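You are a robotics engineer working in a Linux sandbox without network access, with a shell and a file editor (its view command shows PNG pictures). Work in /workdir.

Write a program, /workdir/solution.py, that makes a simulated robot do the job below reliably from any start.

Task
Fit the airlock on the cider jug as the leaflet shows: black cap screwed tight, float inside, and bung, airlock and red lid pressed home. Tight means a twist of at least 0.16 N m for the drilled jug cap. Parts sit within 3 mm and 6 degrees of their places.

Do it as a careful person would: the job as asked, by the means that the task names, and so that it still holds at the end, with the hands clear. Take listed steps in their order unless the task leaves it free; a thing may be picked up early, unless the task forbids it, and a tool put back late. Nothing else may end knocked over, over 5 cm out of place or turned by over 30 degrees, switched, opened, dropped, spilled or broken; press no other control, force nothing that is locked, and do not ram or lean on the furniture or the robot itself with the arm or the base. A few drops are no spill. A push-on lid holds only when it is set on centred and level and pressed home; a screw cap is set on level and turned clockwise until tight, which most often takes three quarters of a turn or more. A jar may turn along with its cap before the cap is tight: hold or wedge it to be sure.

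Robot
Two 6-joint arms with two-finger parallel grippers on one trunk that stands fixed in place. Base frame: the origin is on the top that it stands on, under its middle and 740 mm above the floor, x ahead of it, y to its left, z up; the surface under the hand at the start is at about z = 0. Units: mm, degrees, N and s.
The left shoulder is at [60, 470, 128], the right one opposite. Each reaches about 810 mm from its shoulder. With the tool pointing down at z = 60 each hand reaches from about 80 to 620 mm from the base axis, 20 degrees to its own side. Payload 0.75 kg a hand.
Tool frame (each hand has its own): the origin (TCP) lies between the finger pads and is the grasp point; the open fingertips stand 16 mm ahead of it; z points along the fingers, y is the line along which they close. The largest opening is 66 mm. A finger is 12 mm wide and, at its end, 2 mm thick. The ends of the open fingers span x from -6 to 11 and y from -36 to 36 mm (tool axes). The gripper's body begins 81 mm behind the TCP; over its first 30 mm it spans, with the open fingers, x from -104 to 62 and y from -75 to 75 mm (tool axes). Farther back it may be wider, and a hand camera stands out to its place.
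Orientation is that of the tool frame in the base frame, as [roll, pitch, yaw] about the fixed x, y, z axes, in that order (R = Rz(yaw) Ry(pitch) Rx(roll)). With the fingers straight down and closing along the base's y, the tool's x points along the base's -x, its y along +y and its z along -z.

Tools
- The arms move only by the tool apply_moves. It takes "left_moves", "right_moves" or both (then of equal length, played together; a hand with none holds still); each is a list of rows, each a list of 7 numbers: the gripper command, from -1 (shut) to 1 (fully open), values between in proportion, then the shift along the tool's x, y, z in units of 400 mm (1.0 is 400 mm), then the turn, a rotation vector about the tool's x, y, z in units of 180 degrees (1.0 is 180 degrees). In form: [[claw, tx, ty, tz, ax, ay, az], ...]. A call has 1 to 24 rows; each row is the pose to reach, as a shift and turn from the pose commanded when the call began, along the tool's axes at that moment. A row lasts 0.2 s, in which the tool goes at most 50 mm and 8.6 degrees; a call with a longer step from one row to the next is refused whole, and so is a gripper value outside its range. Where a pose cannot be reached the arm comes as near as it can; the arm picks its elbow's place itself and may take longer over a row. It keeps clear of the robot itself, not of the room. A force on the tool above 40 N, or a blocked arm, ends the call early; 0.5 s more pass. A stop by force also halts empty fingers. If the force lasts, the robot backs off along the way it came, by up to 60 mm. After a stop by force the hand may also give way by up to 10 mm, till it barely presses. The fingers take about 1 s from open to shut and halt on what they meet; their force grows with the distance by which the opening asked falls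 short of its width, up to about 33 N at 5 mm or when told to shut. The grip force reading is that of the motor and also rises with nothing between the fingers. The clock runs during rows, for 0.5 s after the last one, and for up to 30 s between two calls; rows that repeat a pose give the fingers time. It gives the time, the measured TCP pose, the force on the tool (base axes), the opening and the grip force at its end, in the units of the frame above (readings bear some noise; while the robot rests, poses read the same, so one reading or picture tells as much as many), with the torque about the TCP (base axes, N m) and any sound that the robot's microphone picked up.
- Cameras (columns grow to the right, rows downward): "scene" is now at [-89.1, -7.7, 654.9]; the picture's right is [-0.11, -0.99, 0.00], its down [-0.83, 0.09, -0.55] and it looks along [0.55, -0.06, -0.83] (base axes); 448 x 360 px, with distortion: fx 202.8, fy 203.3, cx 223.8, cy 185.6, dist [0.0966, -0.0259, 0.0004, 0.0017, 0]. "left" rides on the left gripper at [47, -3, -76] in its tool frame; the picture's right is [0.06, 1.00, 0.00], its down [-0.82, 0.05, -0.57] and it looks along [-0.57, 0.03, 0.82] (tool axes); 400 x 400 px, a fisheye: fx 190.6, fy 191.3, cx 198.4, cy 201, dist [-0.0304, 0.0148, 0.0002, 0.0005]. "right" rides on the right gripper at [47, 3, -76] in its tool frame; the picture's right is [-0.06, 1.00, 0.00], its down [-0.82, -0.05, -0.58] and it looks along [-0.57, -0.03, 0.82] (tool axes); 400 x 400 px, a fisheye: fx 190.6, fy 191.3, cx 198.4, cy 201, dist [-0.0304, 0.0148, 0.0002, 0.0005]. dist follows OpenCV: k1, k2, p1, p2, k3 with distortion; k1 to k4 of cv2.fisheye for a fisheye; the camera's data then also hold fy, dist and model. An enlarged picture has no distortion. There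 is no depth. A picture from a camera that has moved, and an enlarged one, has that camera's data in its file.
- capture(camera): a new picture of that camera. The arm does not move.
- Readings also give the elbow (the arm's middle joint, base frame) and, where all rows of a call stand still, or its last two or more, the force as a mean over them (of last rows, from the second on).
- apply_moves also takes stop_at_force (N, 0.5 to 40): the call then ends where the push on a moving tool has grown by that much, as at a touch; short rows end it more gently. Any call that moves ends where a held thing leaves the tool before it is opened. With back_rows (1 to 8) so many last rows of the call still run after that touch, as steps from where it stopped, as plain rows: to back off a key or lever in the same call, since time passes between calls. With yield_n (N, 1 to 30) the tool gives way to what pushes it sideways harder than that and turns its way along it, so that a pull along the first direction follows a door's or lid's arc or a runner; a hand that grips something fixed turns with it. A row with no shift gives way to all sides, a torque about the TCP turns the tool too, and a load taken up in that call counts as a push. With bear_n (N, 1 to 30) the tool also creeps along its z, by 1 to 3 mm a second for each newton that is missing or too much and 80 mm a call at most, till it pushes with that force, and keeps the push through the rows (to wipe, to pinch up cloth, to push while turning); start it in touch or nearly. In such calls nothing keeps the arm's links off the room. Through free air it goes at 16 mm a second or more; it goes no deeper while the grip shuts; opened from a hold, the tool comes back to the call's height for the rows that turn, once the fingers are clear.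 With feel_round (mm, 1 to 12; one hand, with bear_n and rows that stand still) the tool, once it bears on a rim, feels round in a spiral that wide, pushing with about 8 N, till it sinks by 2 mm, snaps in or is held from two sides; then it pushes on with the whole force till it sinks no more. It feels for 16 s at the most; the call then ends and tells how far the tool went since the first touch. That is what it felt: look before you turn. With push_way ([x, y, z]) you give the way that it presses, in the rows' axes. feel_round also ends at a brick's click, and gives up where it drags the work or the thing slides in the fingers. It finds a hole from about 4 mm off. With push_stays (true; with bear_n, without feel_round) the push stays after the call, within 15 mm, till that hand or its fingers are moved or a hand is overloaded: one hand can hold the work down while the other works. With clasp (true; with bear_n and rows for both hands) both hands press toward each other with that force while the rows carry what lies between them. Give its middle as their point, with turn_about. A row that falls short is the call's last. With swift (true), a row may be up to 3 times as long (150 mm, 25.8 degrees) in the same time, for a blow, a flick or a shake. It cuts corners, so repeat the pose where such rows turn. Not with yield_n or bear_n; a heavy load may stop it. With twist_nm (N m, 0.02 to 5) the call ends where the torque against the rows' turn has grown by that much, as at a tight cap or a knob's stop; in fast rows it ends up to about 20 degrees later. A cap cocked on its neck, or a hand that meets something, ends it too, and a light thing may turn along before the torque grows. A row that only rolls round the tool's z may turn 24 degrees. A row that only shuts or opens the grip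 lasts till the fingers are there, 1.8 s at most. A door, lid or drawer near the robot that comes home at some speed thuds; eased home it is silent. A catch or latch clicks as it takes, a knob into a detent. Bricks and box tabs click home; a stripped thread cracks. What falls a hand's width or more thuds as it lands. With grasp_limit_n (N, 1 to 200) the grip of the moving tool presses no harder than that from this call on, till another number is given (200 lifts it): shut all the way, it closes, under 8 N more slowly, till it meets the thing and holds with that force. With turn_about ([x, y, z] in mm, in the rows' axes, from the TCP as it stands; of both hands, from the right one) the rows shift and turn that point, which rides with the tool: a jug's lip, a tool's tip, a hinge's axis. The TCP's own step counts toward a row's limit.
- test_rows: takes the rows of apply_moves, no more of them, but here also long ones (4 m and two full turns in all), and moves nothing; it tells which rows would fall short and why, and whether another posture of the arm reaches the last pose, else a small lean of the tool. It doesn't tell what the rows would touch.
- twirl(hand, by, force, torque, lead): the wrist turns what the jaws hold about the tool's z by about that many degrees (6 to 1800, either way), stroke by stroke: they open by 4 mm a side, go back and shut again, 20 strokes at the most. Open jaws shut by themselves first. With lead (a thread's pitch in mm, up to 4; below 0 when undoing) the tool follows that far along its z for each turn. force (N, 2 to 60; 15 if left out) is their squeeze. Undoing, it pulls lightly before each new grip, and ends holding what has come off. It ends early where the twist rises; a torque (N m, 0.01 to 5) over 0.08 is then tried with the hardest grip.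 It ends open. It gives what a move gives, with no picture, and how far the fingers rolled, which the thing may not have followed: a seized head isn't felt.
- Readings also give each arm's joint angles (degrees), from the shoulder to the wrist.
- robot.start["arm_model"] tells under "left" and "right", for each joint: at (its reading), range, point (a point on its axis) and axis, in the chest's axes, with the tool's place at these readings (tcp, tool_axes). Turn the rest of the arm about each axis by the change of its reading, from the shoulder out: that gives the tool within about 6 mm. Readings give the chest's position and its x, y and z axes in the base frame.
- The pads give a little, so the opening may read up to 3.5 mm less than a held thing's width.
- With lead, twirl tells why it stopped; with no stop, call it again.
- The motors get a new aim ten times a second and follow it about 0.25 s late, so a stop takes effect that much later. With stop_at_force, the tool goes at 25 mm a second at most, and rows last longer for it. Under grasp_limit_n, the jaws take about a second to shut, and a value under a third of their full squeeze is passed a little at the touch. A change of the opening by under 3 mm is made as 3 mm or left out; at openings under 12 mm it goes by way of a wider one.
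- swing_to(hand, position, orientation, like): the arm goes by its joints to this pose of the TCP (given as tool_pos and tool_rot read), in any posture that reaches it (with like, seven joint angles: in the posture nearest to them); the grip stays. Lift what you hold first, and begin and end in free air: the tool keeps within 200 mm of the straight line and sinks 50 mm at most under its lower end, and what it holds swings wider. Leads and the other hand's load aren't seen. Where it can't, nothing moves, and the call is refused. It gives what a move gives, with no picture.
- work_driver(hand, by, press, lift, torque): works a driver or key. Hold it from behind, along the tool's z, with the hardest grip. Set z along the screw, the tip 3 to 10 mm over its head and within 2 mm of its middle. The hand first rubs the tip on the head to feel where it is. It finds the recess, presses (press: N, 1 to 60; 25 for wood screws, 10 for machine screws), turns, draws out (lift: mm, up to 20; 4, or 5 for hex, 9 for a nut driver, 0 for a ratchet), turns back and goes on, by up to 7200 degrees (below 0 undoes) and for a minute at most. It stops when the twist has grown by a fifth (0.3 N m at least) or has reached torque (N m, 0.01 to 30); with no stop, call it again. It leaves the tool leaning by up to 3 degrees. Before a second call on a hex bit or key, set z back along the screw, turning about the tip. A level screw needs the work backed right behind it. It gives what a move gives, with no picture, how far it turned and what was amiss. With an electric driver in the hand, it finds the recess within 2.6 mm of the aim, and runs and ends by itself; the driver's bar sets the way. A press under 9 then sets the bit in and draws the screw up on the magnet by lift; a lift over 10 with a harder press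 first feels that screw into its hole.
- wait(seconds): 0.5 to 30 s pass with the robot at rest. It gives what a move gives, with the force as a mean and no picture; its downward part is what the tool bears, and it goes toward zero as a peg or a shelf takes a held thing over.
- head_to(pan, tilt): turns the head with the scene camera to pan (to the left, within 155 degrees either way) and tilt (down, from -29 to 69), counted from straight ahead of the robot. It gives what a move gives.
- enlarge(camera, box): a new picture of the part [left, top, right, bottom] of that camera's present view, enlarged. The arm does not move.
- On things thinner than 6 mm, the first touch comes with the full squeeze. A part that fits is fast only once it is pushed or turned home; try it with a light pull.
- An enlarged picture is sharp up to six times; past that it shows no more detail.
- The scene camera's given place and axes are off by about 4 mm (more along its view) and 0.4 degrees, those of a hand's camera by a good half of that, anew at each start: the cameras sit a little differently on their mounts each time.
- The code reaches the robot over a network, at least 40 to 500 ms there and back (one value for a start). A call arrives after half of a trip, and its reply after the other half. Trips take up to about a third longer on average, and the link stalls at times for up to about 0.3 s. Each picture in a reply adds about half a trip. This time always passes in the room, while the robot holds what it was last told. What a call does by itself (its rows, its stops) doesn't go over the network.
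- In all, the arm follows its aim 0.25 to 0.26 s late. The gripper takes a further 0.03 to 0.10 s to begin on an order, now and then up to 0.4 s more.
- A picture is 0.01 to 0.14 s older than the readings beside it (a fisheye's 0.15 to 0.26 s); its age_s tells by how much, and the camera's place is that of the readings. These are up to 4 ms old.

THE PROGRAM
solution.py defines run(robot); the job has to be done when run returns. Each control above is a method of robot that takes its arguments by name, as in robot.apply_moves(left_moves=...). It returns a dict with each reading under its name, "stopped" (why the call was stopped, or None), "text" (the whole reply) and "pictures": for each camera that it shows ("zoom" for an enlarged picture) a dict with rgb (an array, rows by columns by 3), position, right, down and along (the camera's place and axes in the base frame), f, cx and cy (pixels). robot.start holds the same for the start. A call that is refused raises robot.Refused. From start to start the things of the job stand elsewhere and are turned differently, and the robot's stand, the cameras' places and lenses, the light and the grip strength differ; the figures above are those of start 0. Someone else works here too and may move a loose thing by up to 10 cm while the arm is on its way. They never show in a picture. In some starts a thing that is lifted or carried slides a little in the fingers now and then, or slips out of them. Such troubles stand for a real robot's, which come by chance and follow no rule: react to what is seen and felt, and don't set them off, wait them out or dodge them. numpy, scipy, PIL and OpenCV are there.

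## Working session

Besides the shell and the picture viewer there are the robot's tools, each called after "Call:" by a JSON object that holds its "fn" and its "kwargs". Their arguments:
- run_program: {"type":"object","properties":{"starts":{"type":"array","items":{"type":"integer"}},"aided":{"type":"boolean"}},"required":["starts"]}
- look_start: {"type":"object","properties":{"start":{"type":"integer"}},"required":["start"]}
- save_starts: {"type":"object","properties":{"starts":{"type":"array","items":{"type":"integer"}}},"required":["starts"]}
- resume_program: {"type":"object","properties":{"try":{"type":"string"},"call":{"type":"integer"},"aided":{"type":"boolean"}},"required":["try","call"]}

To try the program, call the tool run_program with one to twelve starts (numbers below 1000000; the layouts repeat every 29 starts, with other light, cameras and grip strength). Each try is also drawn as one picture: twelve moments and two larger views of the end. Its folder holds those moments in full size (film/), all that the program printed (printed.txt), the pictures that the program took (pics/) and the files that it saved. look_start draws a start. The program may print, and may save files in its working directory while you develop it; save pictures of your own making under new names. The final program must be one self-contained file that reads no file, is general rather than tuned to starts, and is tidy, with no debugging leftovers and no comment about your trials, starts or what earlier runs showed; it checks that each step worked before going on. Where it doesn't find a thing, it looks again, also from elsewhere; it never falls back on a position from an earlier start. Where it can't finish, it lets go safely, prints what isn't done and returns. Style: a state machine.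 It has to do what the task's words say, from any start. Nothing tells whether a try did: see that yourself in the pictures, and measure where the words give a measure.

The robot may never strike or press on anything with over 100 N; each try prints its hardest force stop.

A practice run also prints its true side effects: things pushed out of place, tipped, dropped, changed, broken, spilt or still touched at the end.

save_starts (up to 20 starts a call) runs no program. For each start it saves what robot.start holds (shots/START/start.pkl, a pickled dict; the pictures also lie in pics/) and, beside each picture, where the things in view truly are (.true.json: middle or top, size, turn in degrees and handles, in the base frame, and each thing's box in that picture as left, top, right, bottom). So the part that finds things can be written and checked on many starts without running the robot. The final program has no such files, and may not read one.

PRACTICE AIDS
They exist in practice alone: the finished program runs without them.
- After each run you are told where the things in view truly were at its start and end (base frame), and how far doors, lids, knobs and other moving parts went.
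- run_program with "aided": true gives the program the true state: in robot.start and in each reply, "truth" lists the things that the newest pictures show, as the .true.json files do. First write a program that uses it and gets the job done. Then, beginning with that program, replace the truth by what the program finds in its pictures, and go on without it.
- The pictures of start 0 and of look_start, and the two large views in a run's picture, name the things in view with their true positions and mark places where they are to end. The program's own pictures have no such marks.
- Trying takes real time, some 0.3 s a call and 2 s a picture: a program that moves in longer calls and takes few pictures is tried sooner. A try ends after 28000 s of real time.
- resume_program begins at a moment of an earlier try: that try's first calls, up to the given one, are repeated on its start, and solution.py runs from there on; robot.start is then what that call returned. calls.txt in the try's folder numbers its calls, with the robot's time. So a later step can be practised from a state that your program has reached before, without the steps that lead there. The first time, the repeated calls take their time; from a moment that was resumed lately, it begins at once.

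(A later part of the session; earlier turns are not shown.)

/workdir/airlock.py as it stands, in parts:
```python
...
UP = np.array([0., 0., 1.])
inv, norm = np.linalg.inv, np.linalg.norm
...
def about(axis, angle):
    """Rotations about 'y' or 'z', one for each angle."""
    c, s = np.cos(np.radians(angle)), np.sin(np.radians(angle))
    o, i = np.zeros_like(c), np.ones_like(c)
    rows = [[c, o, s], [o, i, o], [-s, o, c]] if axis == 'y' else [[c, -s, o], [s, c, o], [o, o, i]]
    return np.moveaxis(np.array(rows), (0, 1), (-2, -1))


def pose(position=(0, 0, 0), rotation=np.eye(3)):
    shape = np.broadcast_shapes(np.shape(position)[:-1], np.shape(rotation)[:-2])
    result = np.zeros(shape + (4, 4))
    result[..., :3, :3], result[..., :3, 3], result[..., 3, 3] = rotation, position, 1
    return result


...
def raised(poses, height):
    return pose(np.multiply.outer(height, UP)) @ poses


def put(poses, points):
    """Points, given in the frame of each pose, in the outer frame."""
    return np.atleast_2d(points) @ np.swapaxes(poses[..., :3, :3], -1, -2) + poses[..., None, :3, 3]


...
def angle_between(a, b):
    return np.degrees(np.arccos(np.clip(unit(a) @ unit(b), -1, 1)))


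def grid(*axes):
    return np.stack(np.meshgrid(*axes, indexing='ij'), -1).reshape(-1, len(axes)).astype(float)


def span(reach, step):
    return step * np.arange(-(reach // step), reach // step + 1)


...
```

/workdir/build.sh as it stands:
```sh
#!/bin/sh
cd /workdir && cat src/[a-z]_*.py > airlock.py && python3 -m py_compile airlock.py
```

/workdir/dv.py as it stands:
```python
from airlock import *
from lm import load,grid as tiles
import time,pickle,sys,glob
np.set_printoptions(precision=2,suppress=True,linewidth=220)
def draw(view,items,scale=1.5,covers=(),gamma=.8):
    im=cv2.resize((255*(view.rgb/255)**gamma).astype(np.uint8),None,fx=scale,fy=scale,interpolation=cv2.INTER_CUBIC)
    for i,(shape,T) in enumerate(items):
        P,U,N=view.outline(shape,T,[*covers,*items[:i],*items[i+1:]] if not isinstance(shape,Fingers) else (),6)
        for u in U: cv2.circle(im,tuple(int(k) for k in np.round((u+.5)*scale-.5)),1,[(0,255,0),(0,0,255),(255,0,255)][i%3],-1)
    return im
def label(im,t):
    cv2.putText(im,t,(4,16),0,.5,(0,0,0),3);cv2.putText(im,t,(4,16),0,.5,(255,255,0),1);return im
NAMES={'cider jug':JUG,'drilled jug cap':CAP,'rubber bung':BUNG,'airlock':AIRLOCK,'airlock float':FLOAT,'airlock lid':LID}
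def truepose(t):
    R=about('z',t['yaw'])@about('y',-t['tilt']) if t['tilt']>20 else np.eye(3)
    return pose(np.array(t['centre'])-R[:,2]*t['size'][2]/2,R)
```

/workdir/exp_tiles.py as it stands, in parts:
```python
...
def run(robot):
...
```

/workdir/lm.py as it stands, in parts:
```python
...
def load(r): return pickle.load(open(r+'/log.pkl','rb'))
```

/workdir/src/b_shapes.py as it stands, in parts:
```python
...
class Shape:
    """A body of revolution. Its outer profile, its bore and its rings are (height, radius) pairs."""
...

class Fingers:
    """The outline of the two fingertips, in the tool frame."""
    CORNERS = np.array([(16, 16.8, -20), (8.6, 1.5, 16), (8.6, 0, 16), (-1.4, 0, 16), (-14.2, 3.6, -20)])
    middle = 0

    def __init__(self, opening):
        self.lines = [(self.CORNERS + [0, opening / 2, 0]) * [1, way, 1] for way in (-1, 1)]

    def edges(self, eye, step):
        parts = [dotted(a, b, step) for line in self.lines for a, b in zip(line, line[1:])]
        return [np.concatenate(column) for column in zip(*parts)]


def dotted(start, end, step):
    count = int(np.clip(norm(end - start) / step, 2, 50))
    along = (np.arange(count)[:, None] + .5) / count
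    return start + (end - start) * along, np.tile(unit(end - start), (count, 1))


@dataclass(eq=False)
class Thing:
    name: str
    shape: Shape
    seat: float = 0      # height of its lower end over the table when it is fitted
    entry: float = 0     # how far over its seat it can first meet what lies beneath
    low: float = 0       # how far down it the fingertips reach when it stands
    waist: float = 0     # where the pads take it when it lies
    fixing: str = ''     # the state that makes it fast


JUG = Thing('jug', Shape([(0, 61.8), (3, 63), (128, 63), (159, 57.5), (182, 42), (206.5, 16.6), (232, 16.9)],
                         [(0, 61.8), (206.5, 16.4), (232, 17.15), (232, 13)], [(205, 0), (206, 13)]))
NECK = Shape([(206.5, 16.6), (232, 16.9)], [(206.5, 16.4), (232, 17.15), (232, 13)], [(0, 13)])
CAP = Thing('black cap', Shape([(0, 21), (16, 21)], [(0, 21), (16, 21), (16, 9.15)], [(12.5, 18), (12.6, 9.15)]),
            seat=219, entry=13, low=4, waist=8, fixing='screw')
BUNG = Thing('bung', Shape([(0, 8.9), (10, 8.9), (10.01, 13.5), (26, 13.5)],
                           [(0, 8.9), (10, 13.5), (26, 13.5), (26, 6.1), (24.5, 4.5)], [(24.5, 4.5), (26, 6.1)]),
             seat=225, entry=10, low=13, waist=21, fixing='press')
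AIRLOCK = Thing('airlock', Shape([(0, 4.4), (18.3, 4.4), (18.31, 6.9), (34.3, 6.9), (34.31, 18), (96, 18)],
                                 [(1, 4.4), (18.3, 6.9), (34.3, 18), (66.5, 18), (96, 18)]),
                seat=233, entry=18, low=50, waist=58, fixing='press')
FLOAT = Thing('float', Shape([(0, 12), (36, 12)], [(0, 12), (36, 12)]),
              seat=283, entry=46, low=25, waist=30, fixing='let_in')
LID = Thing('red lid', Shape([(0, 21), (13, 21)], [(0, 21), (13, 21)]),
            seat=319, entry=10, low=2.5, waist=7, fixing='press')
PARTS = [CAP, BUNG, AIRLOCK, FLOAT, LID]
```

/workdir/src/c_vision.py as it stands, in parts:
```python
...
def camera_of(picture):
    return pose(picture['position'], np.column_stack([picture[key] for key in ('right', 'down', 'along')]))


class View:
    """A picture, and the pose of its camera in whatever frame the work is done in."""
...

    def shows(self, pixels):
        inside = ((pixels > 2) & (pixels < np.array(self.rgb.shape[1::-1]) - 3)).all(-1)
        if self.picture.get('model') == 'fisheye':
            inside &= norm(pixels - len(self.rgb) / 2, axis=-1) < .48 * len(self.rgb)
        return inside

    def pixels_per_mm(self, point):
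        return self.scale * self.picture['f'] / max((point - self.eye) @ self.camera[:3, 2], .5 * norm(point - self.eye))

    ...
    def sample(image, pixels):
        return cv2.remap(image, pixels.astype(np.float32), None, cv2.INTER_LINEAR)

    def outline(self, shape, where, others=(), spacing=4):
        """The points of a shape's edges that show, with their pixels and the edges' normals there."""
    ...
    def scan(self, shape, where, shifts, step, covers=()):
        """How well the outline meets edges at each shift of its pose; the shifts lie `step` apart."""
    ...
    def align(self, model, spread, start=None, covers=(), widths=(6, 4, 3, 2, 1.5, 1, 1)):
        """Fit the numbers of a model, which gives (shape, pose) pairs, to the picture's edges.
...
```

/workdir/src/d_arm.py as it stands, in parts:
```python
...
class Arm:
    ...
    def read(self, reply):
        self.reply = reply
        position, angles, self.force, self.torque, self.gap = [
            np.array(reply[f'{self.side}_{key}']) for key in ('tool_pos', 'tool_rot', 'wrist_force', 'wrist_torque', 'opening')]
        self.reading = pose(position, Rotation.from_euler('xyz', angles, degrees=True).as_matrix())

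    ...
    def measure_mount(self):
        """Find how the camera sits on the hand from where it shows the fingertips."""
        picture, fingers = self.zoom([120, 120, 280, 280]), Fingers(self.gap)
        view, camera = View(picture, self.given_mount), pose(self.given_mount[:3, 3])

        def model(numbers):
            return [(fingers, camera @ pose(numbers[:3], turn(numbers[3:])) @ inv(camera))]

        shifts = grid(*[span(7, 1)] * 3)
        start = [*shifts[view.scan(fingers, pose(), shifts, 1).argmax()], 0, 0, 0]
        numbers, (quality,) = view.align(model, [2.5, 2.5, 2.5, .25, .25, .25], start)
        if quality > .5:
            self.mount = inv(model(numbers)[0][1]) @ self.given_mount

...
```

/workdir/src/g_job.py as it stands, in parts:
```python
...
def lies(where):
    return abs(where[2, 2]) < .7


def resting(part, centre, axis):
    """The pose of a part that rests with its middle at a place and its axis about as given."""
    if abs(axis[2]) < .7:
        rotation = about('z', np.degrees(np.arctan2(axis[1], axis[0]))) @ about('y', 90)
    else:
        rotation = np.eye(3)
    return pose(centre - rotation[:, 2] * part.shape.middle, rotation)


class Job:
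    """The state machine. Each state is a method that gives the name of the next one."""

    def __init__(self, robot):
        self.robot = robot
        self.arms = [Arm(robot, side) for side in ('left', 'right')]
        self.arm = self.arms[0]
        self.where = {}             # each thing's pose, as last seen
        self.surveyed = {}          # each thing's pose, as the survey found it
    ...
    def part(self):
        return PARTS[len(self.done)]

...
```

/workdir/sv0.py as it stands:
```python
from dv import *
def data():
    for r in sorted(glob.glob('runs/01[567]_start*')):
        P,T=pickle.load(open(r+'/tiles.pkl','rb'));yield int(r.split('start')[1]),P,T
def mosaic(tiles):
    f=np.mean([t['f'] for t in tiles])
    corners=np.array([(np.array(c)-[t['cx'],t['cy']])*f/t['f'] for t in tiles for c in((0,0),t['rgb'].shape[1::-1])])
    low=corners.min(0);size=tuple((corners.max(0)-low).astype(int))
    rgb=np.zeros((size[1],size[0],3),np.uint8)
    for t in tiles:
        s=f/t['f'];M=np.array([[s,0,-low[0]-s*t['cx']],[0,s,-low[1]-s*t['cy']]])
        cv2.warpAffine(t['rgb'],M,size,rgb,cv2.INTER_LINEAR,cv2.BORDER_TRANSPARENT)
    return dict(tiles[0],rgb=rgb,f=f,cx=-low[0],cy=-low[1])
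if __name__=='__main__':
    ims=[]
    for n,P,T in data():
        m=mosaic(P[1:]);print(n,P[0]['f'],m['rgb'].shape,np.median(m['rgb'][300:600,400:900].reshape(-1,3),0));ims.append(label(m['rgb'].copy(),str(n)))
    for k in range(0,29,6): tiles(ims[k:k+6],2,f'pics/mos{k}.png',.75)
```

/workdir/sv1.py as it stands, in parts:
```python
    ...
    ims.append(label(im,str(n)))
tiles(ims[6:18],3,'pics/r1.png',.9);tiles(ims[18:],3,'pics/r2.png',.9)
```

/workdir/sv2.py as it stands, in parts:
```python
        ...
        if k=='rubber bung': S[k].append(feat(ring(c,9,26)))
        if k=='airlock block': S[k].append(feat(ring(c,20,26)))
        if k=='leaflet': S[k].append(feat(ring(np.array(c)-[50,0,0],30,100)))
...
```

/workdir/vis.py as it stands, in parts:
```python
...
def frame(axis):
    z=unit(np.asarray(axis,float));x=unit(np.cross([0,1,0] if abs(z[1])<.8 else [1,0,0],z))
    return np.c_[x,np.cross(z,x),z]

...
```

```bash
cd /workdir && cp -r src src_v1 && python3 - <<'E'
import re
p='src/b_shapes.py';s=open(p).read()
old=s[s.index('class Fingers:'):s.index('def dotted')]
new='''class Wire:
    """An outline made of open or closed runs of straight edges."""
    middle = 0

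    def __init__(self, *runs):
        self.edge_ends = [ends for run in np.array(runs, float) for ends in zip(run, run[1:])]

    def edges(self, eye, step):
        return [np.concatenate(column) for column in zip(*[dotted(a, b, step) for a, b in self.edge_ends])]


def fingertips(opening):
    """The outline of the two fingertips, in the tool frame."""
    corners = np.array([(16, 16.8, -20), (8.6, 1.5, 16), (8.6, 0, 16), (-1.4, 0, 16), (-14.2, 3.6, -20)])
    return Wire(*[(corners + [0, opening / 2, 0]) * [1, way, 1] for way in (-1, 1)])


'''
s=s.replace(old,new)
old=s[s.index('@dataclass(eq=False)'):]
new='''@dataclass(eq=False)
class Thing:
    name: str
    shape: Shape
    mark: tuple          # what tells it on the table: a colour, and the width and height of that patch
    rests: tuple = (0,)  # the tilts at which it can rest on the table
    seat: float = 0      # height of its lower end over the table when it is fitted
    entry: float = 0     # how far over its seat it can first meet what lies beneath
    low: float = 0       # how far down it the fingertips reach when it stands
    waist: float = 0     # where the pads take it when it lies
    fixing: str = ''     # the state that makes it fast


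JUG = Thing('jug', Shape([(0, 61.8), (3, 63), (128, 63), (159, 57.5), (182, 42), (206.5, 16.6), (232, 16.9)],
                         [(0, 61.8), (206.5, 16.4), (232, 17.15), (232, 13)], [(205, 0), (206, 13)]), ('amber', 110, 50))
NECK = Shape([(206.5, 16.6), (232, 16.9)], [(206.5, 16.4), (232, 17.15), (232, 13)], [(0, 13)])
BLOCK = Thing('block', Wire([(35, 35, 26), (35, -35, 26), (-35, -35, 26), (-35, 35, 26), (35, 35, 26)]), ('hole', 10, 26))
CAP = Thing('black cap', Shape([(0, 21), (16, 21)], [(0, 21), (16, 21), (16, 9.15)], [(12.5, 18), (12.6, 9.15)]),
            ('dark', 38, 8), seat=219, entry=13, low=4, waist=8, fixing='screw')
BUNG = Thing('bung', Shape([(0, 8.9), (10, 8.9), (10.01, 13.5), (26, 13.5)],
                           [(0, 8.9), (10, 13.5), (26, 13.5), (26, 6.1), (24.5, 4.5)], [(24.5, 4.5), (26, 6.1)]),
             ('hole', 10, 26), seat=225, entry=10, low=13, waist=21, fixing='press')
AIRLOCK = Thing('airlock', Shape([(0, 4.4), (18.3, 4.4), (18.31, 6.9), (34.3, 6.9), (34.31, 18), (96, 18)],
                                 [(1, 4.4), (18.3, 6.9), (34.3, 18), (66.5, 18), (96, 18)]),
                ('pale', 50, 18), (90,), seat=233, entry=18, low=50, waist=58, fixing='press')
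FLOAT = Thing('float', Shape([(0, 12), (36, 12)], [(0, 12), (36, 12)]),
              ('pale', 26, 18), seat=283, entry=46, low=25, waist=30, fixing='let_in')
LID = Thing('red lid', Shape([(0, 21), (13, 21)], [(0, 21), (13, 21)]),
            ('red', 38, 7), seat=319, entry=10, low=2.5, waist=7, fixing='press')
PARTS = [CAP, BUNG, AIRLOCK, FLOAT, LID]


'''
s=s.replace(old,new);open(p,'w').write(s)
p='src/d_arm.py';s=open(p).read();s=s.replace('Fingers(self.gap)','fingertips(self.gap)');open(p,'w').write(s)
p='dv.py';s=open(p).read();s=s.replace('isinstance(shape,Fingers)','isinstance(shape,Wire)');open(p,'w').write(s)
E
cat > src/f_survey.py <<'E'
# ---------------------------------------------------------------- the survey of the table

CELL = 2.
XS, YS = np.arange(-120, 641, CELL), np.arange(-580, 581, CELL)


def stitched(tiles):
    """One view from enlarged pictures that were taken from one pose."""
    f = np.mean([tile['f'] for tile in tiles])
    corners = np.array([(np.array(corner) - [tile['cx'], tile['cy']]) * f / tile['f']
                        for tile in tiles for corner in ((0, 0), tile['rgb'].shape[1::-1])])
    (left, top), (width, height) = corners.min(0), np.ptp(corners, axis=0).astype(int)
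    rgb = np.zeros((height, width, 3), np.uint8)
    for tile in tiles:
        scale = f / tile['f']
        warp = np.array([[scale, 0, -left - scale * tile['cx']], [0, scale, -top - scale * tile['cy']]])
        cv2.warpAffine(tile['rgb'], warp, (int(width), int(height)), rgb, cv2.INTER_LINEAR, cv2.BORDER_TRANSPARENT)
    return View(dict(rgb=rgb, f=f, cx=-left, cy=-top), camera_of(tiles[0]))


def ramp(values, low, high):
    return np.clip((values - low) / (high - low), 0, 1)


def mean_over(image, width):
    return cv2.blur(image, (int(width / CELL) | 1,) * 2)


def mean_round(image, inner, outer):
    return (mean_over(image, outer) * outer ** 2 - mean_over(image, inner) * inner ** 2) / (outer ** 2 - inner ** 2)


def resting(thing, spot, tilt, yaw):
    """The pose of a thing that rests on the table with its middle over a spot."""
    rotation, shape = about('z', yaw) @ about('y', tilt), thing.shape
    return pose([*spot[:2], shape.radius if tilt == 90 else shape.middle] - rotation[:, 2] * shape.middle, rotation)


class Map:
    """The table from above as a view shows it, with colours told by how they differ from the wood's."""

    def __init__(self, view):
        self.view = view
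        self.cells = grid(XS, YS, [0]).reshape(len(XS), len(YS), 3)
        pixels = view.pixels(self.cells)
        shown = view.shows(pixels)
        tone = np.log(view.sample(view.rgb, pixels) + np.float32(10))
        wooden = shown & (tone[..., 0] - tone[..., 2] > .15)
        tone -= np.median(tone[wooden], 0) if wooden.any() else 0
        light, blue, red = tone.mean(2), tone[..., 2] - tone[..., 0], tone[..., 0] - tone[..., 1]
        self.colours = {name: likeness * shown for name, likeness in dict(
            wood=(1 - ramp(np.abs(blue), .2, .35)) * (1 - ramp(np.abs(red), .15, .25)) * ramp(light, -.8, -.5),
            pale=ramp(blue, .2, .38) * ramp(light, -.3, 0),
            dark=ramp(-light, .4, .7) * ramp(blue, -.3, 0),
            hole=ramp(-light, .5, 1.1),
            red=ramp(red, .5, .7),
            amber=ramp(red, .12, .25) * (1 - ramp(red, .5, .7)) * ramp(-light, .25, .5)).items()}
        self.taken = np.zeros(shown.shape, np.uint8)   # cells that a known thing hides
        self.covers = []

    def take(self, shape, where):
        """Note a thing, so that it isn't mistaken for another."""
        self.covers.append((shape, where))
        heights, eye = np.linspace(shape.outer[0, 0], shape.top, 30), self.view.eye
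        for centre, radius in zip(put(where, heights[:, None] * UP), np.interp(heights, *shape.outer.T)):
            stretch = eye[2] / max(eye[2] - centre[2], 30)
            row, column = ((eye + (centre - eye) * stretch)[:2] - [XS[0], YS[0]]) / CELL
            cv2.circle(self.taken, (int(column), int(row)), int(radius * stretch / CELL), 1, -1)

    def spots(self, colour, width, height):
        """The likeliest places of a patch of colour that has wood round it, each with its likelihood."""
        patch, eye = self.colours[colour] * (1 - self.taken), self.view.eye
        wood = mean_round(np.maximum(self.colours['wood'], self.taken), 1.5 * width + 16, 1.5 * width + 50)
        score = (mean_over(patch, width) - mean_round(patch, 1.5 * width, 2.5 * width)) * ramp(wood, .2, .7)
        for _ in range(4):
            row, column = np.unravel_index(score.argmax(), score.shape)
            if score[row, column] > .15:
                yield score[row, column], eye + (self.cells[row, column] - eye) * (1 - height / eye[2])
            cv2.circle(score, (int(column), int(row)), int((width + 10) / CELL), 0, -1)

    def find(self, thing):
        """The pose of a thing that rests on the table, or None."""
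        reach, fits = 8 + thing.mark[1] / 3, []
        shifts = grid(span(reach, reach / 8), span(reach, reach / 8), [0])
        stances = [(tilt, yaw) for tilt in thing.rests
                   for yaw in (range(0, 360, 15) if tilt == 90 else range(0, 90, 15) if thing is BLOCK else [0])]
        for likelihood, spot in self.spots(*thing.mark):
            view = self.view.cropped(spot, 2.2 * thing.mark[1] + 50)
            scores = np.array([view.scan(thing.shape, resting(thing, spot, *stance), shifts, reach / 8, self.covers)
                               for stance in stances])
            for best in np.argsort(-scores.max(1))[:3]:
                (tilt, yaw), near = stances[best], spot + shifts[scores[best].argmax()]
                numbers, (quality,) = view.align(
                    lambda x: [(thing.shape, resting(thing, near[:2] + x[:2], tilt, yaw + x[2]))], [6, 6, 8],
                    covers=self.covers, widths=(3, 2, 1.5, 1, 1))
                fits.append((quality + .5 * likelihood, quality, likelihood, resting(thing, near[:2] + numbers[:2], tilt, yaw + numbers[2])))
        self.fits = fits
        score, _, _, where = max(fits, key=lambda fit: fit[0], default=(0, 0, 0, None))
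        if score < .7:
            return None
        if thing is not BLOCK:
            self.take(thing.shape, where)
        return where

    def clutter(self):
        """Cylinders for the large things at the back of the table, which rise steeply from their near edge."""
        known = cv2.dilate(self.taken, np.ones((15, 15)))
        foreign = (mean_over((1 - self.colours['wood']) * (1 - known), 40) > .6).astype(np.uint8) * (XS[:, None] > 280)
        foreign |= known & cv2.morphologyEx(foreign, cv2.MORPH_CLOSE, np.ones((3, 111)))
        depth = (foreign.cumsum(0) * foreign * CELL)[::-1][::15, ::20]
        cells = self.cells[::-1][::15, ::20]
        return [(x, y, 28, min(265, 80 + 2.8 * deep)) for (x, y, _), deep in zip(cells[depth > 0], depth[depth > 0]) if deep < 150]


E
python3 - <<'E'
p='/workdir/src/c_vision.py';s=open(p).read()
s=s.replace('''    def shows(self, pixels):''','''    def cropped(self, point, reach):
        """The part of an enlarged view that lies within `reach` mm of a point."""
        half = reach * self.pixels_per_mm(point)
        (left, top), (right, bottom) = (self.pixels(point) + [[-half], [half]]).clip(0).astype(int)
        lens = self.picture
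        return View(dict(lens, rgb=self.rgb[top:bottom, left:right], cx=lens['cx'] - left, cy=lens['cy'] - top), self.camera)

    def shows(self, pixels):''')
open(p,'w').write(s)
p='/workdir/src/g_job.py';s=open(p).read()
a=s.index('def resting(');b=s.index('class Job:')
s=s[:a]+'''def settled(part, seen):
    """The resting pose that is nearest to a part's pose as it is seen."""
    centre, axis = put(seen, part.shape.middle * UP)[0], seen[:3, 2]
    tilt = 90 if lies(seen) else 0 if axis[2] > 0 else 180
    where = resting(part, centre, tilt, np.degrees(np.arctan2(axis[1], axis[0])) if lies(seen) else 0)
    return raised(where, centre[2] - put(where, part.shape.middle * UP)[0, 2])


'''+s[b:]
open(p,'w').write(s)
E
./build.sh; cat > sv3.py <<'E'
from sv0 import *
N={v:k for k,v in NAMES.items()};N[BLOCK]='airlock block'
ims=[]
sel=eval(sys.argv[1]) if len(sys.argv)>1 else range(1000)
for n,P,T in data():
    if n not in sel: continue
    t0=time.process_time();v=stitched(P[1:]);m=Map(v);out=[];W={}
    for th in (JUG,AIRLOCK,CAP,LID,FLOAT,BUNG,BLOCK):
        w=m.find(th);W[th]=w
        f=sorted(m.fits,key=lambda f:-f[0]);c=lambda w:put(w,th.shape.middle*UP)[0]
        other=[g for g in f if norm(c(g[3])-c(f[0][3]))>25 or g[3][:3,2]@f[0][3][:3,2]<0]
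        e=norm((c(w)-T[N[th]]['centre'])[:2]) if w is not None and N[th] in T else np.nan
        ye=angle_between(w[:3,2],truepose(T[N[th]])[:3,2]) if th is AIRLOCK and w is not None else None
        out.append(f"{th.name[-4:]} {f[0][1]:.2f}/{f[0][2]:.2f}|{other[0][0] if other else 0:.2f} e{e:.0f}"+(f' y{ye:.0f}' if ye is not None else '') if f else th.name+' NONE')
    C=m.clutter();print(n,' '.join(out),len(C),f'{time.process_time()-t0:.1f}s')
    im=v.sample(v.rgb,v.pixels(m.cells)).copy()
    for x,y,r,top in C: cv2.circle(im,(int((y-YS[0])/2),int((x-XS[0])/2)),int(r/2),(int(top/265*255),0,255-int(top/265*255)),1)
    for th,w in W.items():
        if w is not None:
            p=put(w,v.outline(th.shape,w)[0]);p=v.eye+(p-v.eye)*v.eye[2]/(v.eye[2]-p[:,2:])
            for x,y,_ in p: cv2.circle(im,(int(round((y-YS[0])/2)),int(round((x-XS[0])/2))),0,(0,255,0),-1)
    ims.append(label(im[::-1,::-1].copy(),str(n)))
tiles(ims[:15],3,'pics/r1.png')
if len(ims)>15: tiles(ims[15:],3,'pics/r2.png')
E
python3 sv3.py
```

```text
116 jug 0.72/0.88|0.62 e11 lock 0.85/0.80|1.08 e7 y1  cap 0.96/0.86|0.67 e9  lid 0.99/0.91|0.00 e9 loat 0.99/0.87|0.83 e9 bung 0.92/0.63|0.82 e10 lock 0.90/0.89|0.61 e5 44 4.2s
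117 jug 0.79/0.68|0.67 e4 lock 0.74/0.80|0.91 e2 y1  cap 0.99/0.85|0.75 e3  lid 0.94/0.93|0.00 e3 loat 0.96/0.89|0.80 e2 bung 0.39/0.92|0.77 e135 lock 0.49/0.68|0.63 e34 64 3.9s
118 jug 0.90/0.52|0.00 e1 lock 0.87/0.75|1.12 e2 y0  cap 0.96/0.92|0.74 e2  lid 0.96/0.94|0.00 e2 loat 1.00/0.85|0.65 e3 bung 0.90/0.65|0.89 e2 lock 0.72/0.92|0.77 e8 58 4.1s
119 jug 0.79/0.88|0.00 e4 lock 0.88/0.70|1.04 e5 y0  cap 0.98/0.85|0.68 e8  lid 0.97/0.94|0.00 e2 loat 0.97/0.97|0.71 e6 bung 0.39/0.75|0.76 e229 lock 0.80/0.91|0.65 enan 41 5.7s
120 jug 0.87/0.80|0.00 e4 lock 0.78/0.76|1.05 e3 y0  cap 1.00/0.90|0.66 e5  lid 0.94/0.93|0.00 e2 loat 0.96/0.86|0.66 e1 bung 0.41/0.89|0.79 e470 lock 0.48/0.73|0.60 e34 46 4.2s
121 jug 0.83/0.75|0.00 e4 lock 0.87/0.79|1.14 e5 y0  cap 0.99/0.91|0.69 e5  lid 0.92/0.94|0.00 e5 loat 0.96/0.88|0.76 e5 bung 0.41/0.94|0.84 e417 lock 0.37/0.84|0.65 e23 34 3.9s
122 jug 0.72/0.84|0.00 e7 lock 0.75/0.81|1.04 e7 y0  cap 0.98/0.85|0.77 e8  lid 0.97/0.95|0.00 e4 loat 0.99/1.00|0.76 e6 bung 0.45/0.90|0.86 e528 lock 0.37/0.70|0.69 e514 43 4.9s
123 jug 0.84/0.77|0.00 e8 lock 0.83/0.77|1.07 e3 y1  cap 0.98/0.86|0.73 e3  lid 0.99/0.92|0.00 e5 loat 0.97/0.96|0.83 e5 bung 0.42/0.92|0.84 e391 lock 0.52/0.71|0.73 enan 48 4.5s
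124 jug 0.65/0.88|0.65 e4 lock 0.80/0.78|1.06 e3 y0  cap 0.98/0.87|0.73 e2  lid 0.99/0.80|0.00 e5 loat 0.96/0.91|0.85 e4 bung 0.39/0.76|0.74 e231 lock 0.90/0.76|0.90 e12 59 5.1s
125 jug 0.76/0.76|0.38 e4 lock 0.84/0.84|0.97 e7 y0  cap 0.99/0.91|0.75 e5  lid 0.94/0.92|0.00 e4 loat 0.99/0.95|0.78 e4 bung 0.40/0.89|0.76 e319 lock 0.41/0.64|0.71 e26 63 4.4s
126 jug 0.82/0.87|0.00 e5 lock 0.82/0.91|1.05 e4 y1  cap 0.99/0.82|0.69 e4  lid 0.99/0.95|0.00 e4 loat 0.99/0.93|0.77 e4 bung 0.51/0.78|0.84 e225 lock 0.72/0.93|0.77 e6 51 4.7s
127 jug 0.69/0.82|0.00 e2 lock 0.84/0.78|0.90 e4 y1  cap 0.98/0.88|0.66 e4  lid 0.95/0.94|0.00 e5 loat 0.97/0.93|0.90 e3 bung 0.49/0.76|0.78 e371 lock 0.91/0.90|0.91 e4 27 5.0sTraceback (most recent call last):
  File "/workdir/sv3.py", line 13, in <module>
    ye=angle_between(w[:3,2],truepose(T[N[th]])[:3,2]) if th is AIRLOCK and w is not None else None
                                      ~^^^^^^^
KeyError: 'airlock'
```

View /workdir/runs/015_start117/film.png

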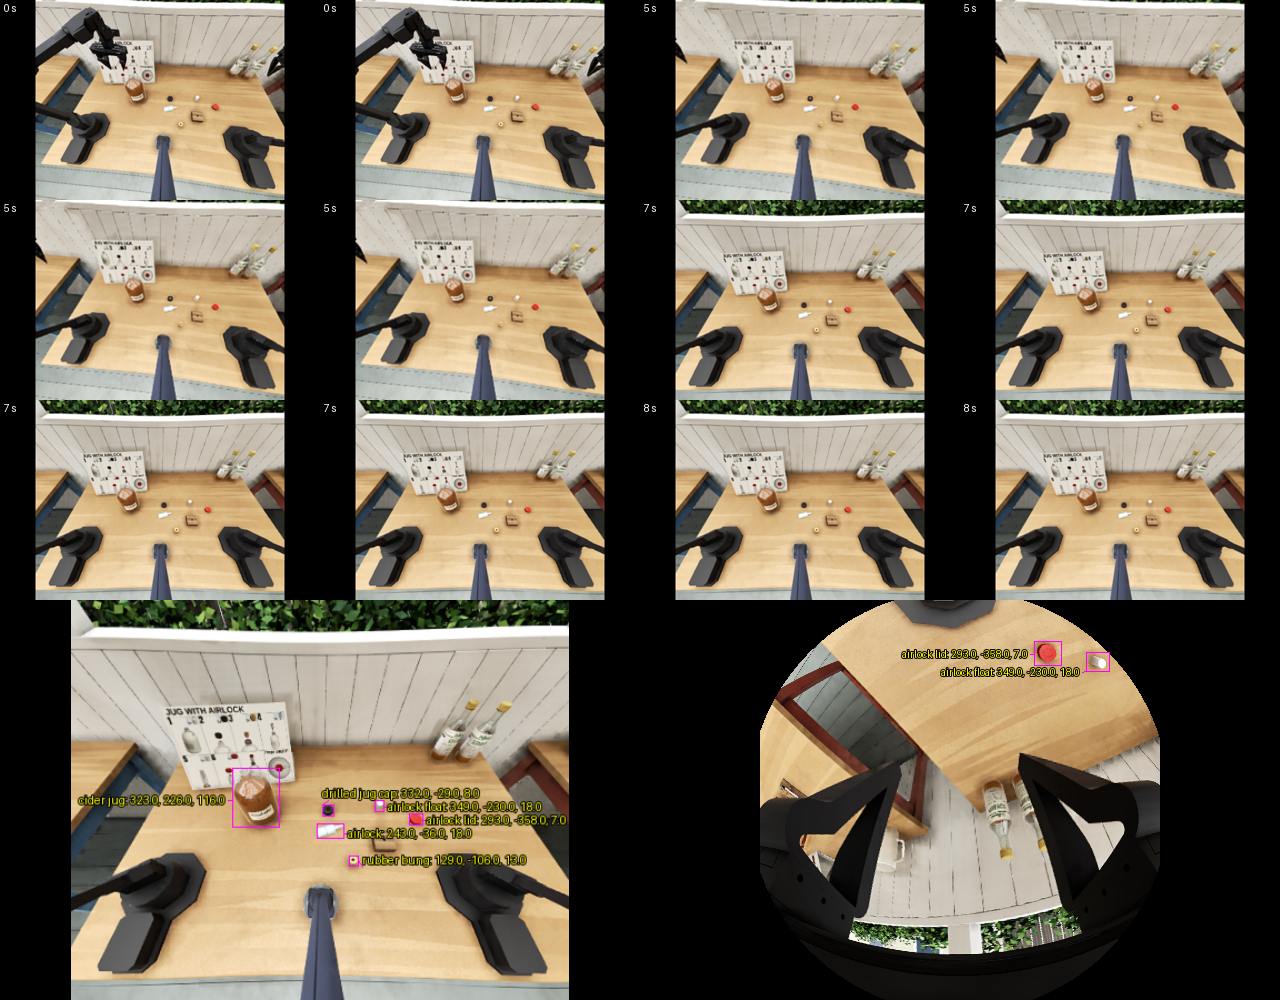

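```bash
cd /workdir && sed -i "s/if th is AIRLOCK and w is not None else None/if th is AIRLOCK and w is not None and N[th] in T else None/" sv3.py && python3 - <<'E'
from sv0 import *
ims=[];ims2=[]
for n,P,T in data():
    v=stitched(P[1:])
    for k,L in(('rubber bung',ims),('airlock block',ims2)):
        if k in T:
            c=v.cropped(np.array(T[k]['centre']),30 if L is ims else 60);L.append(label(cv2.resize(c.rgb,(190,190),interpolation=cv2.INTER_CUBIC),str(n)))
tiles(ims+ims2[:12],10,'pics/m.png')
E
```

```text
(no output)
```

View /workdir/pics/m.png

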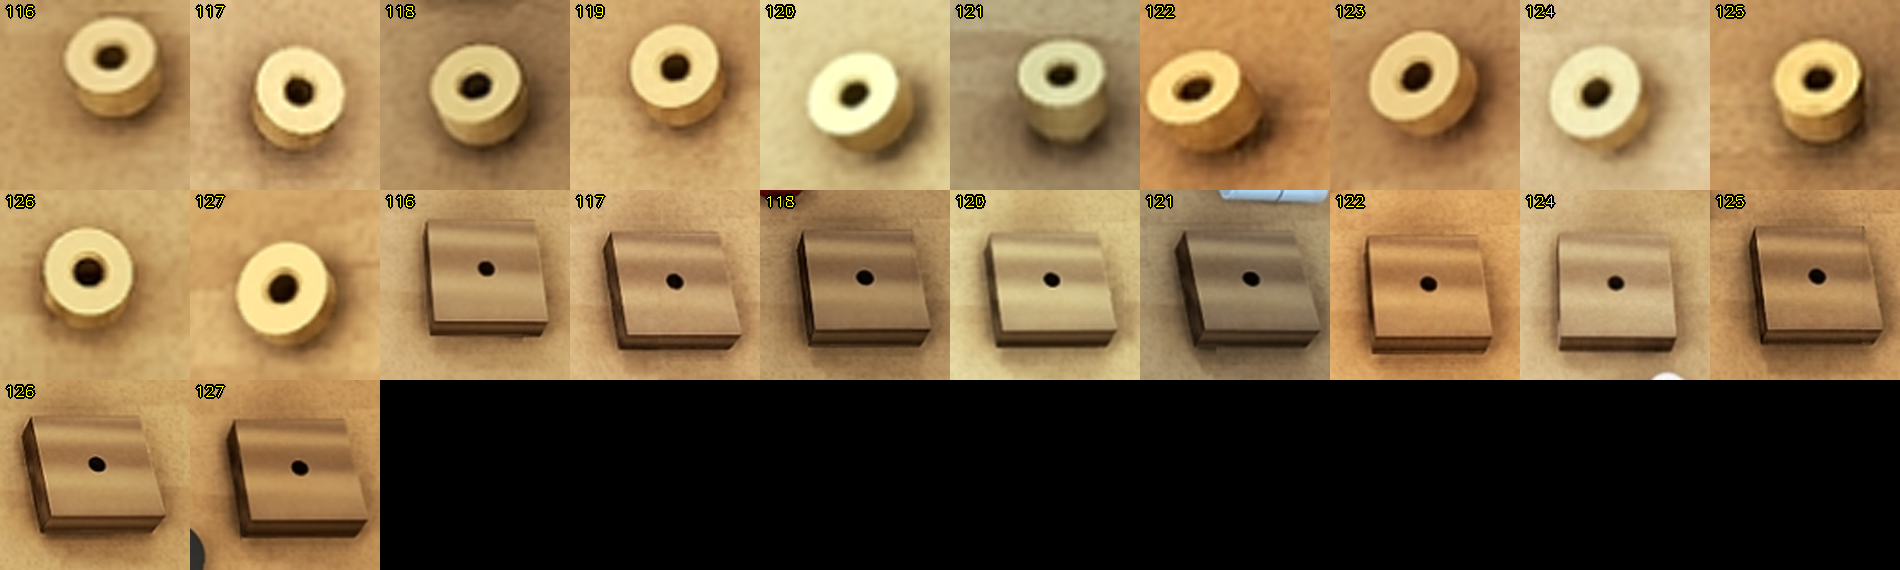

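```bash
cd /workdir && ls shots/3 shots/3/pics | head -20 && python3 - <<'E'
import json,glob,pickle
from sv0 import *
# fill in truth for the unaided tile runs from the saved starts of the same layout
for r in sorted(glob.glob('runs/01[567]_start*')):
    n=int(r.split('start')[1]);P,T=pickle.load(open(r+'/tiles.pkl','rb'))
    for f in glob.glob(f'shots/{n%29}/pics/*.true.json'):
        j=json.load(open(f));j=j if isinstance(j,list) else j.get('things',j)
        for t in j: T.setdefault(t['name'],t)
    pickle.dump((P,T),open(r+'/tiles.pkl','wb'));print(n,len(T),end='; ')
E
```

```text
shots/3:
pics
start.pkl

shots/3/pics:
000_left.json
000_left.png
000_left.true.json
000_right.json
000_right.png
000_right.true.json
000_scene.json
000_scene.png
000_scene.true.json
116 8; 117 9; 118 8; 119 8; 120 7; 121 9; 122 9; 123 8; 124 7; 125 8; 126 8; 127 8; 128 8; 129 9; 130 8; 131 8; 132 8; 133 7; 134 8; 135 8; 136 9; 137 8; 138 8; 139 8; 140 8; 141 8; 142 8; 143 8; 144 8; 
```

```bash
cd /workdir && python3 - <<'E'
p='/workdir/src/f_survey.py';s=open(p).read()
a=s.index('    def take(self');b=s.index('    def clutter(self')
s=s[:a]+'''    def behind(self, points):
        """The columns and rows of the cells that points hide, and how much larger things look there."""
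        eye = self.view.eye
        stretch = eye[2] / np.maximum(eye[2] - points[:, 2:], 30)
        return (((eye + (points - eye) * stretch)[:, :2] - [XS[0], YS[0]]) / CELL)[:, ::-1], stretch[:, 0]

    def take(self, thing, where):
        """Note a thing, so that it isn't mistaken for another."""
        shape = Shape([(0, 46), (26, 46)], []) if thing is BLOCK else thing.shape
        self.covers += [] if thing is BLOCK else [(shape, where)]
        heights = np.linspace(0, shape.top, 30)
        cells, stretches = self.behind(put(where, heights[:, None] * UP))
        for cell, radius in zip(cells.astype(int).tolist(), (np.interp(heights, *shape.outer.T) + 2) * stretches / CELL):
            cv2.circle(self.taken, cell, int(radius), 1, -1)

    def spots(self, colour, width, height):
        """The likeliest places of a patch of colour that has wood round it, each with its likelihood."""
        patch, eye = self.colours[colour] * (1 - self.taken), self.view.eye
        wood = mean_round(np.maximum(self.colours['wood'], self.taken), 1.5 * width + 16, 1.5 * width + 50)
        score = (mean_over(patch, width) - mean_round(patch, 1.5 * width, 2.5 * width)) * ramp(wood, .2, .7)
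        for _ in range(8):
            row, column = np.unravel_index(score.argmax(), score.shape)
            if score[row, column] > .15:
                yield score[row, column], eye + (self.cells[row, column] - eye) * (1 - height / eye[2])
            cv2.circle(score, (int(column), int(row)), int((width + 10) / CELL), 0, -1)

    def fits(self, thing, spot):
        """Resting poses near a spot, each with the share of the thing's outline that lies on edges."""
        view, reach = self.view.cropped(spot, 2.2 * thing.mark[1] + 50), 6 + thing.mark[1] / 3
        shifts = grid(span(reach, reach / 8), span(reach, reach / 8), [0])
        stances = [(tilt, yaw) for tilt in thing.rests
                   for yaw in range(0, 360 if tilt == 90 else 90 if thing is BLOCK else 1, 15)]
        scores = np.array([view.scan(thing.shape, resting(thing, spot, *stance), shifts, reach / 8, self.covers)
                           for stance in stances])
        for best in np.argsort(-scores.max(1))[:4]:
            (tilt, yaw), near = stances[best], spot + shifts[scores[best].argmax()]

            def model(numbers):
                return [(thing.shape, resting(thing, near[:2] + numbers[:2], tilt, yaw + numbers[2]))]

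            numbers, (quality,) = view.align(model, [6, 6, 8], covers=self.covers, widths=(3, 2, 1.5, 1, 1))
            yield model(numbers)[0][1], quality

    def find(self, thing):
        """The pose of a thing that rests on the table, or None."""
        best, found = .7, None
        self.log = []
        for likelihood, spot in self.spots(*thing.mark):
            for where, quality in self.fits(thing, spot):
                axis = self.behind(put(where, np.linspace(.1, .9, 12)[:, None] * thing.shape.top * UP))[0]
                filled = View.sample(self.colours[thing.mark[0]].astype(np.float32), axis[None]).mean()
                score = quality * (quality > .45) + .2 * likelihood + .3 * filled
                self.log.append((score, quality, likelihood, where))
                if score > best:
                    best, found = score, where
            if best > 1.1:
                break
        if found is not None:
            self.take(thing, found)
        return found

'''+s[b:]
s=s.replace("""            hole=ramp(-light, .5, 1.1),
""","""            hole=ramp(-light, .5, 1.1),
            uneven=ramp(np.abs(light - mean_over(light, 30)), .06, .2),
""")
open(p,'w').write(s)
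p='/workdir/src/b_shapes.py';s=open(p).read()
s=s.replace("('hole', 10, 26), seat=225","('uneven', 30, 18), seat=225")
s=s.replace("""BLOCK = Thing('block', Wire([(35, 35, 26), (35, -35, 26), (-35, -35, 26), (-35, 35, 26), (35, 35, 26)]), ('hole', 10, 26))""",
"""BLOCK = Thing('block', Wire(*[[(35, 35, z), (35, -35, z), (-35, -35, z), (-35, 35, z), (35, 35, z)] for z in (0, 26)]),
              ('hole', 10, 26))""")
s=s.replace("""    middle = 0

    def __init__(self, *runs):
""","""    middle = 0

    def __init__(self, *runs):
        self.top = np.max(runs, (0, 1))[2]
""")
open(p,'w').write(s)
E
sed -i 's/(JUG,AIRLOCK,CAP,LID,FLOAT,BUNG,BLOCK)/(JUG,AIRLOCK,CAP,LID,FLOAT,BLOCK,BUNG)/; s/m\.fits/m.log/' sv3.py; ./build.sh; (python3 sv3.py "range(116,131)" > a.txt; cp pics/r1.png pics/r3.png; python3 sv3.py "range(131,145)" >> a.txt); cat a.txt
```

```text
116 jug 0.72/0.88|0.11 e11 lock 0.85/0.80|1.07 e7 y1  cap 0.96/0.86|0.00 e9  lid 0.99/0.91|0.00 e9 loat 0.99/0.87|0.00 e9 lock 0.71/0.89|0.30 e8 bung 0.92/0.73|0.00 e10 44 2.5s
117 jug 0.78/0.68|0.13 e4 lock 0.74/0.80|0.84 e2 y1  cap 0.99/0.85|0.00 e3  lid 0.94/0.93|0.00 e3 loat 0.96/0.89|0.00 e2 lock 0.69/0.92|0.35 e2 bung 0.82/0.83|0.00 e2 65 2.2s
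118 jug 0.90/0.52|0.00 e1 lock 0.87/0.75|1.15 e2 y0  cap 0.96/0.92|0.00 e2  lid 0.96/0.94|0.00 e2 loat 1.00/0.85|0.00 e3 lock 0.69/0.92|0.37 e2 bung 0.90/0.77|0.00 e2 58 2.2s
119 jug 0.79/0.88|0.00 e4 lock 0.88/0.70|1.06 e5 y0  cap 0.98/0.85|0.00 e8  lid 0.97/0.94|0.00 e2 loat 0.97/0.97|0.00 e6 lock 0.68/0.91|0.41 enan bung 0.83/0.86|0.00 e6 41 3.1s
120 jug 0.87/0.80|0.00 e4 lock 0.78/0.76|1.04 e3 y1  cap 1.00/0.90|0.00 e5  lid 0.94/0.93|0.00 e2 loat 0.96/0.86|0.00 e1 lock 0.68/0.89|0.38 e1 bung 0.80/0.83|0.00 e5 46 2.0s
121 jug 0.83/0.75|0.00 e4 lock 0.87/0.79|1.13 e5 y0  cap 0.99/0.91|0.00 e5  lid 0.92/0.94|0.00 e5 loat 0.96/0.88|0.00 e5 lock 0.66/0.94|0.38 e8 bung 0.81/0.71|0.00 e5 34 2.0s
122 jug 0.78/0.84|0.00 e4 lock 0.75/0.81|1.00 e7 y0  cap 0.98/0.85|0.00 e8  lid 0.97/0.95|0.00 e4 loat 0.99/1.00|0.00 e6 lock 0.70/0.90|0.38 e5 bung 0.78/0.65|0.00 e8 43 2.4s
123 jug 0.84/0.77|0.00 e8 lock 0.84/0.77|1.06 e3 y1  cap 0.98/0.86|0.00 e3  lid 0.99/0.92|0.00 e5 loat 0.97/0.96|0.00 e5 lock 0.70/0.92|0.44 enan bung 0.89/0.73|0.00 e3 48 2.3s
124 jug 0.64/0.88|0.12 e4 lock 0.80/0.78|1.06 e3 y0  cap 0.98/0.87|0.00 e2  lid 0.99/0.80|0.00 e5 loat 0.96/0.91|0.00 e4 lock 0.70/0.76|0.33 e3 bung 0.74/0.83|0.00 e4 59 2.5s
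125 jug 0.77/0.76|0.03 e4 lock 0.83/0.84|0.93 e7 y1  cap 0.99/0.91|0.00 e5  lid 0.94/0.92|0.00 e4 loat 0.99/0.95|0.00 e4 lock 0.69/0.89|0.68 e5 bung 0.91/0.76|0.00 e4 62 2.3s
126 jug 0.82/0.87|0.00 e5 lock 0.82/0.91|0.98 e5 y1  cap 0.99/0.82|0.00 e4  lid 0.99/0.95|0.00 e4 loat 0.99/0.93|0.00 e4 lock 0.57/0.93|0.34 e6 bung 0.78/0.87|0.00 e4 51 2.2s
127 jug 0.68/0.82|0.00 e2 lock 0.84/0.78|0.97 e4 y1  cap 0.98/0.88|0.00 e4  lid 0.95/0.94|0.00 e5 loat 0.97/0.93|0.00 e3 lock 0.71/0.90|0.43 e4 bung 0.75/0.85|0.00 e3 27 2.8s
128 jug 0.77/0.92|0.00 e3 lock 0.87/0.72|0.99 e0 y1  cap 0.99/0.85|0.00 e1  lid 0.99/0.94|0.00 e3 loat 0.99/0.94|0.00 e3 lock 0.69/0.89|0.41 e2 bung 0.73/0.86|0.00 e2 48 2.4s
129 jug 0.81/0.87|0.00 e2 lock 0.77/0.81|0.99 e2 y0  cap 0.98/0.86|0.00 e0  lid 0.97/0.93|0.00 e3 loat 0.99/0.96|0.00 e3 lock 0.69/0.89|0.77 e3 bung 0.85/0.72|0.00 e1 52 2.7s
130 jug 0.78/0.89|0.00 e5 lock 0.73/0.86|0.88 e4 y1  cap 0.99/0.83|0.00 e4  lid 0.89/0.95|0.00 e3 loat 0.96/0.93|0.00 e4 lock 0.66/0.83|0.36 e3 bung 0.85/0.74|0.00 e7 48 2.0s
131 jug 0.86/0.63|0.00 e7 lock 0.87/0.71|0.98 e7 y1  cap 0.99/0.80|0.00 e7  lid 0.99/0.96|0.00 e9 loat 0.92/0.90|0.00 e7 lock 0.68/0.94|0.44 enan bung 0.81/0.73|0.00 e10 60 2.3s
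132 jug 0.87/0.82|0.00 e0 lock 0.80/0.74|0.92 e2 y1  cap 1.00/0.87|0.00 e2  lid 0.97/0.93|0.00 e0 loat 0.99/0.91|0.00 e1 lock 0.74/0.92|0.58 enan bung 0.84/0.70|0.00 e3 67 2.4s
133 jug 0.59/0.89|0.11 e9 lock 0.69/0.83|0.84 e16 y2  cap 0.99/0.84|0.00 e8  lid 0.97/0.91|0.00 e16 loat 0.91/0.89|0.00 e15 lock 0.79/0.81|0.72 e11 bung 0.81/0.72|0.00 e7 47 2.4s
134 jug 0.71/0.62|0.60 e8 lock 0.82/0.87|0.96 e6 y0  cap 0.92/0.87|0.00 e5  lid 0.98/0.93|0.00 e5 loat 0.99/0.97|0.00 e5 lock 0.66/0.89|0.37 e5 bung 0.88/0.81|0.00 e6 54 3.1s
135 jug 0.72/0.89|0.00 e4 lock 0.81/0.79|0.94 e4 y0  cap 0.98/0.88|0.00 e5  lid 0.97/0.92|0.00 e5 loat 0.99/0.90|0.00 e5 lock 0.58/0.84|0.43 e9 bung 0.76/0.71|0.00 e7 53 2.5s
136 jug 0.88/0.74|0.00 e8 lock 0.79/0.73|0.96 e7 y0  cap 0.95/0.90|0.00 e7  lid 0.97/0.80|0.00 e6 loat 0.94/0.91|0.00 e6 lock 0.70/0.87|0.33 e7 bung 0.88/0.78|0.00 e9 67 2.3s
137 jug 0.76/0.90|0.00 e7 lock 0.82/0.83|0.94 e6 y0  cap 0.97/0.87|0.00 e6  lid 0.99/0.93|0.00 e6 loat 0.95/0.90|0.00 e6 lock 0.70/0.86|0.43 e5 bung 0.80/0.82|0.00 e6 44 1.9s
138 jug 0.80/0.66|0.57 e5 lock 0.88/0.78|1.01 e3 y0  cap 0.95/0.87|0.00 e4  lid 0.97/0.93|0.00 e2 loat 0.99/0.90|0.00 e3 lock 0.63/0.92|0.40 enan bung 0.78/0.64|0.00 e7 55 2.8s
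139 jug 0.82/0.69|0.19 e9 lock 0.75/0.90|0.92 e3 y1  cap 0.99/0.86|0.00 e2  lid 0.94/0.92|0.00 e3 loat 0.99/0.89|0.00 e5 lock 0.66/0.85|0.33 e5 bung 0.87/0.68|0.00 e4 38 1.8s
140 jug 0.82/0.46|0.05 e2 lock 0.87/0.80|1.14 e5 y0  cap 1.00/0.89|0.00 e1  lid 0.98/0.92|0.00 e5 loat 0.99/0.90|0.00 e3 lock 0.74/0.92|0.28 e5 bung 0.79/0.83|0.00 e4 80 2.7s
141 jug 0.76/0.82|0.08 e2 lock 0.87/0.79|1.07 e4 y0  cap 0.97/0.89|0.00 e2  lid 0.99/0.94|0.00 e3 loat 0.98/0.94|0.00 e2 lock 0.74/0.92|0.34 enan bung 0.89/0.75|0.00 e3 66 3.1s
142 jug 0.69/0.48|0.00 e2 lock 0.75/0.88|0.99 e5 y3  cap 0.98/0.87|0.00 e3  lid 0.97/0.94|0.00 e3 loat 0.92/0.95|0.00 e3 lock 0.72/0.92|0.41 e3 bung 0.86/0.71|0.00 e3 61 2.6s
143 jug 0.80/0.78|0.00 e5 lock 0.70/0.93|0.98 e5 y1  cap 0.98/0.96|0.00 e5  lid 0.95/0.92|0.00 e4 loat 0.93/0.90|0.00 e4 lock 0.71/0.86|0.34 e4 bung 0.74/0.85|0.00 e4 52 1.9s
144 jug 0.91/0.79|0.00 e9 lock 0.77/0.87|0.96 e9 y0  cap 0.99/0.89|0.00 e8  lid 0.99/0.93|0.00 e9 loat 0.97/0.95|0.00 e6 lock 0.76/0.86|0.35 e7 bung 0.83/0.85|0.00 e12 79 2.0s
```

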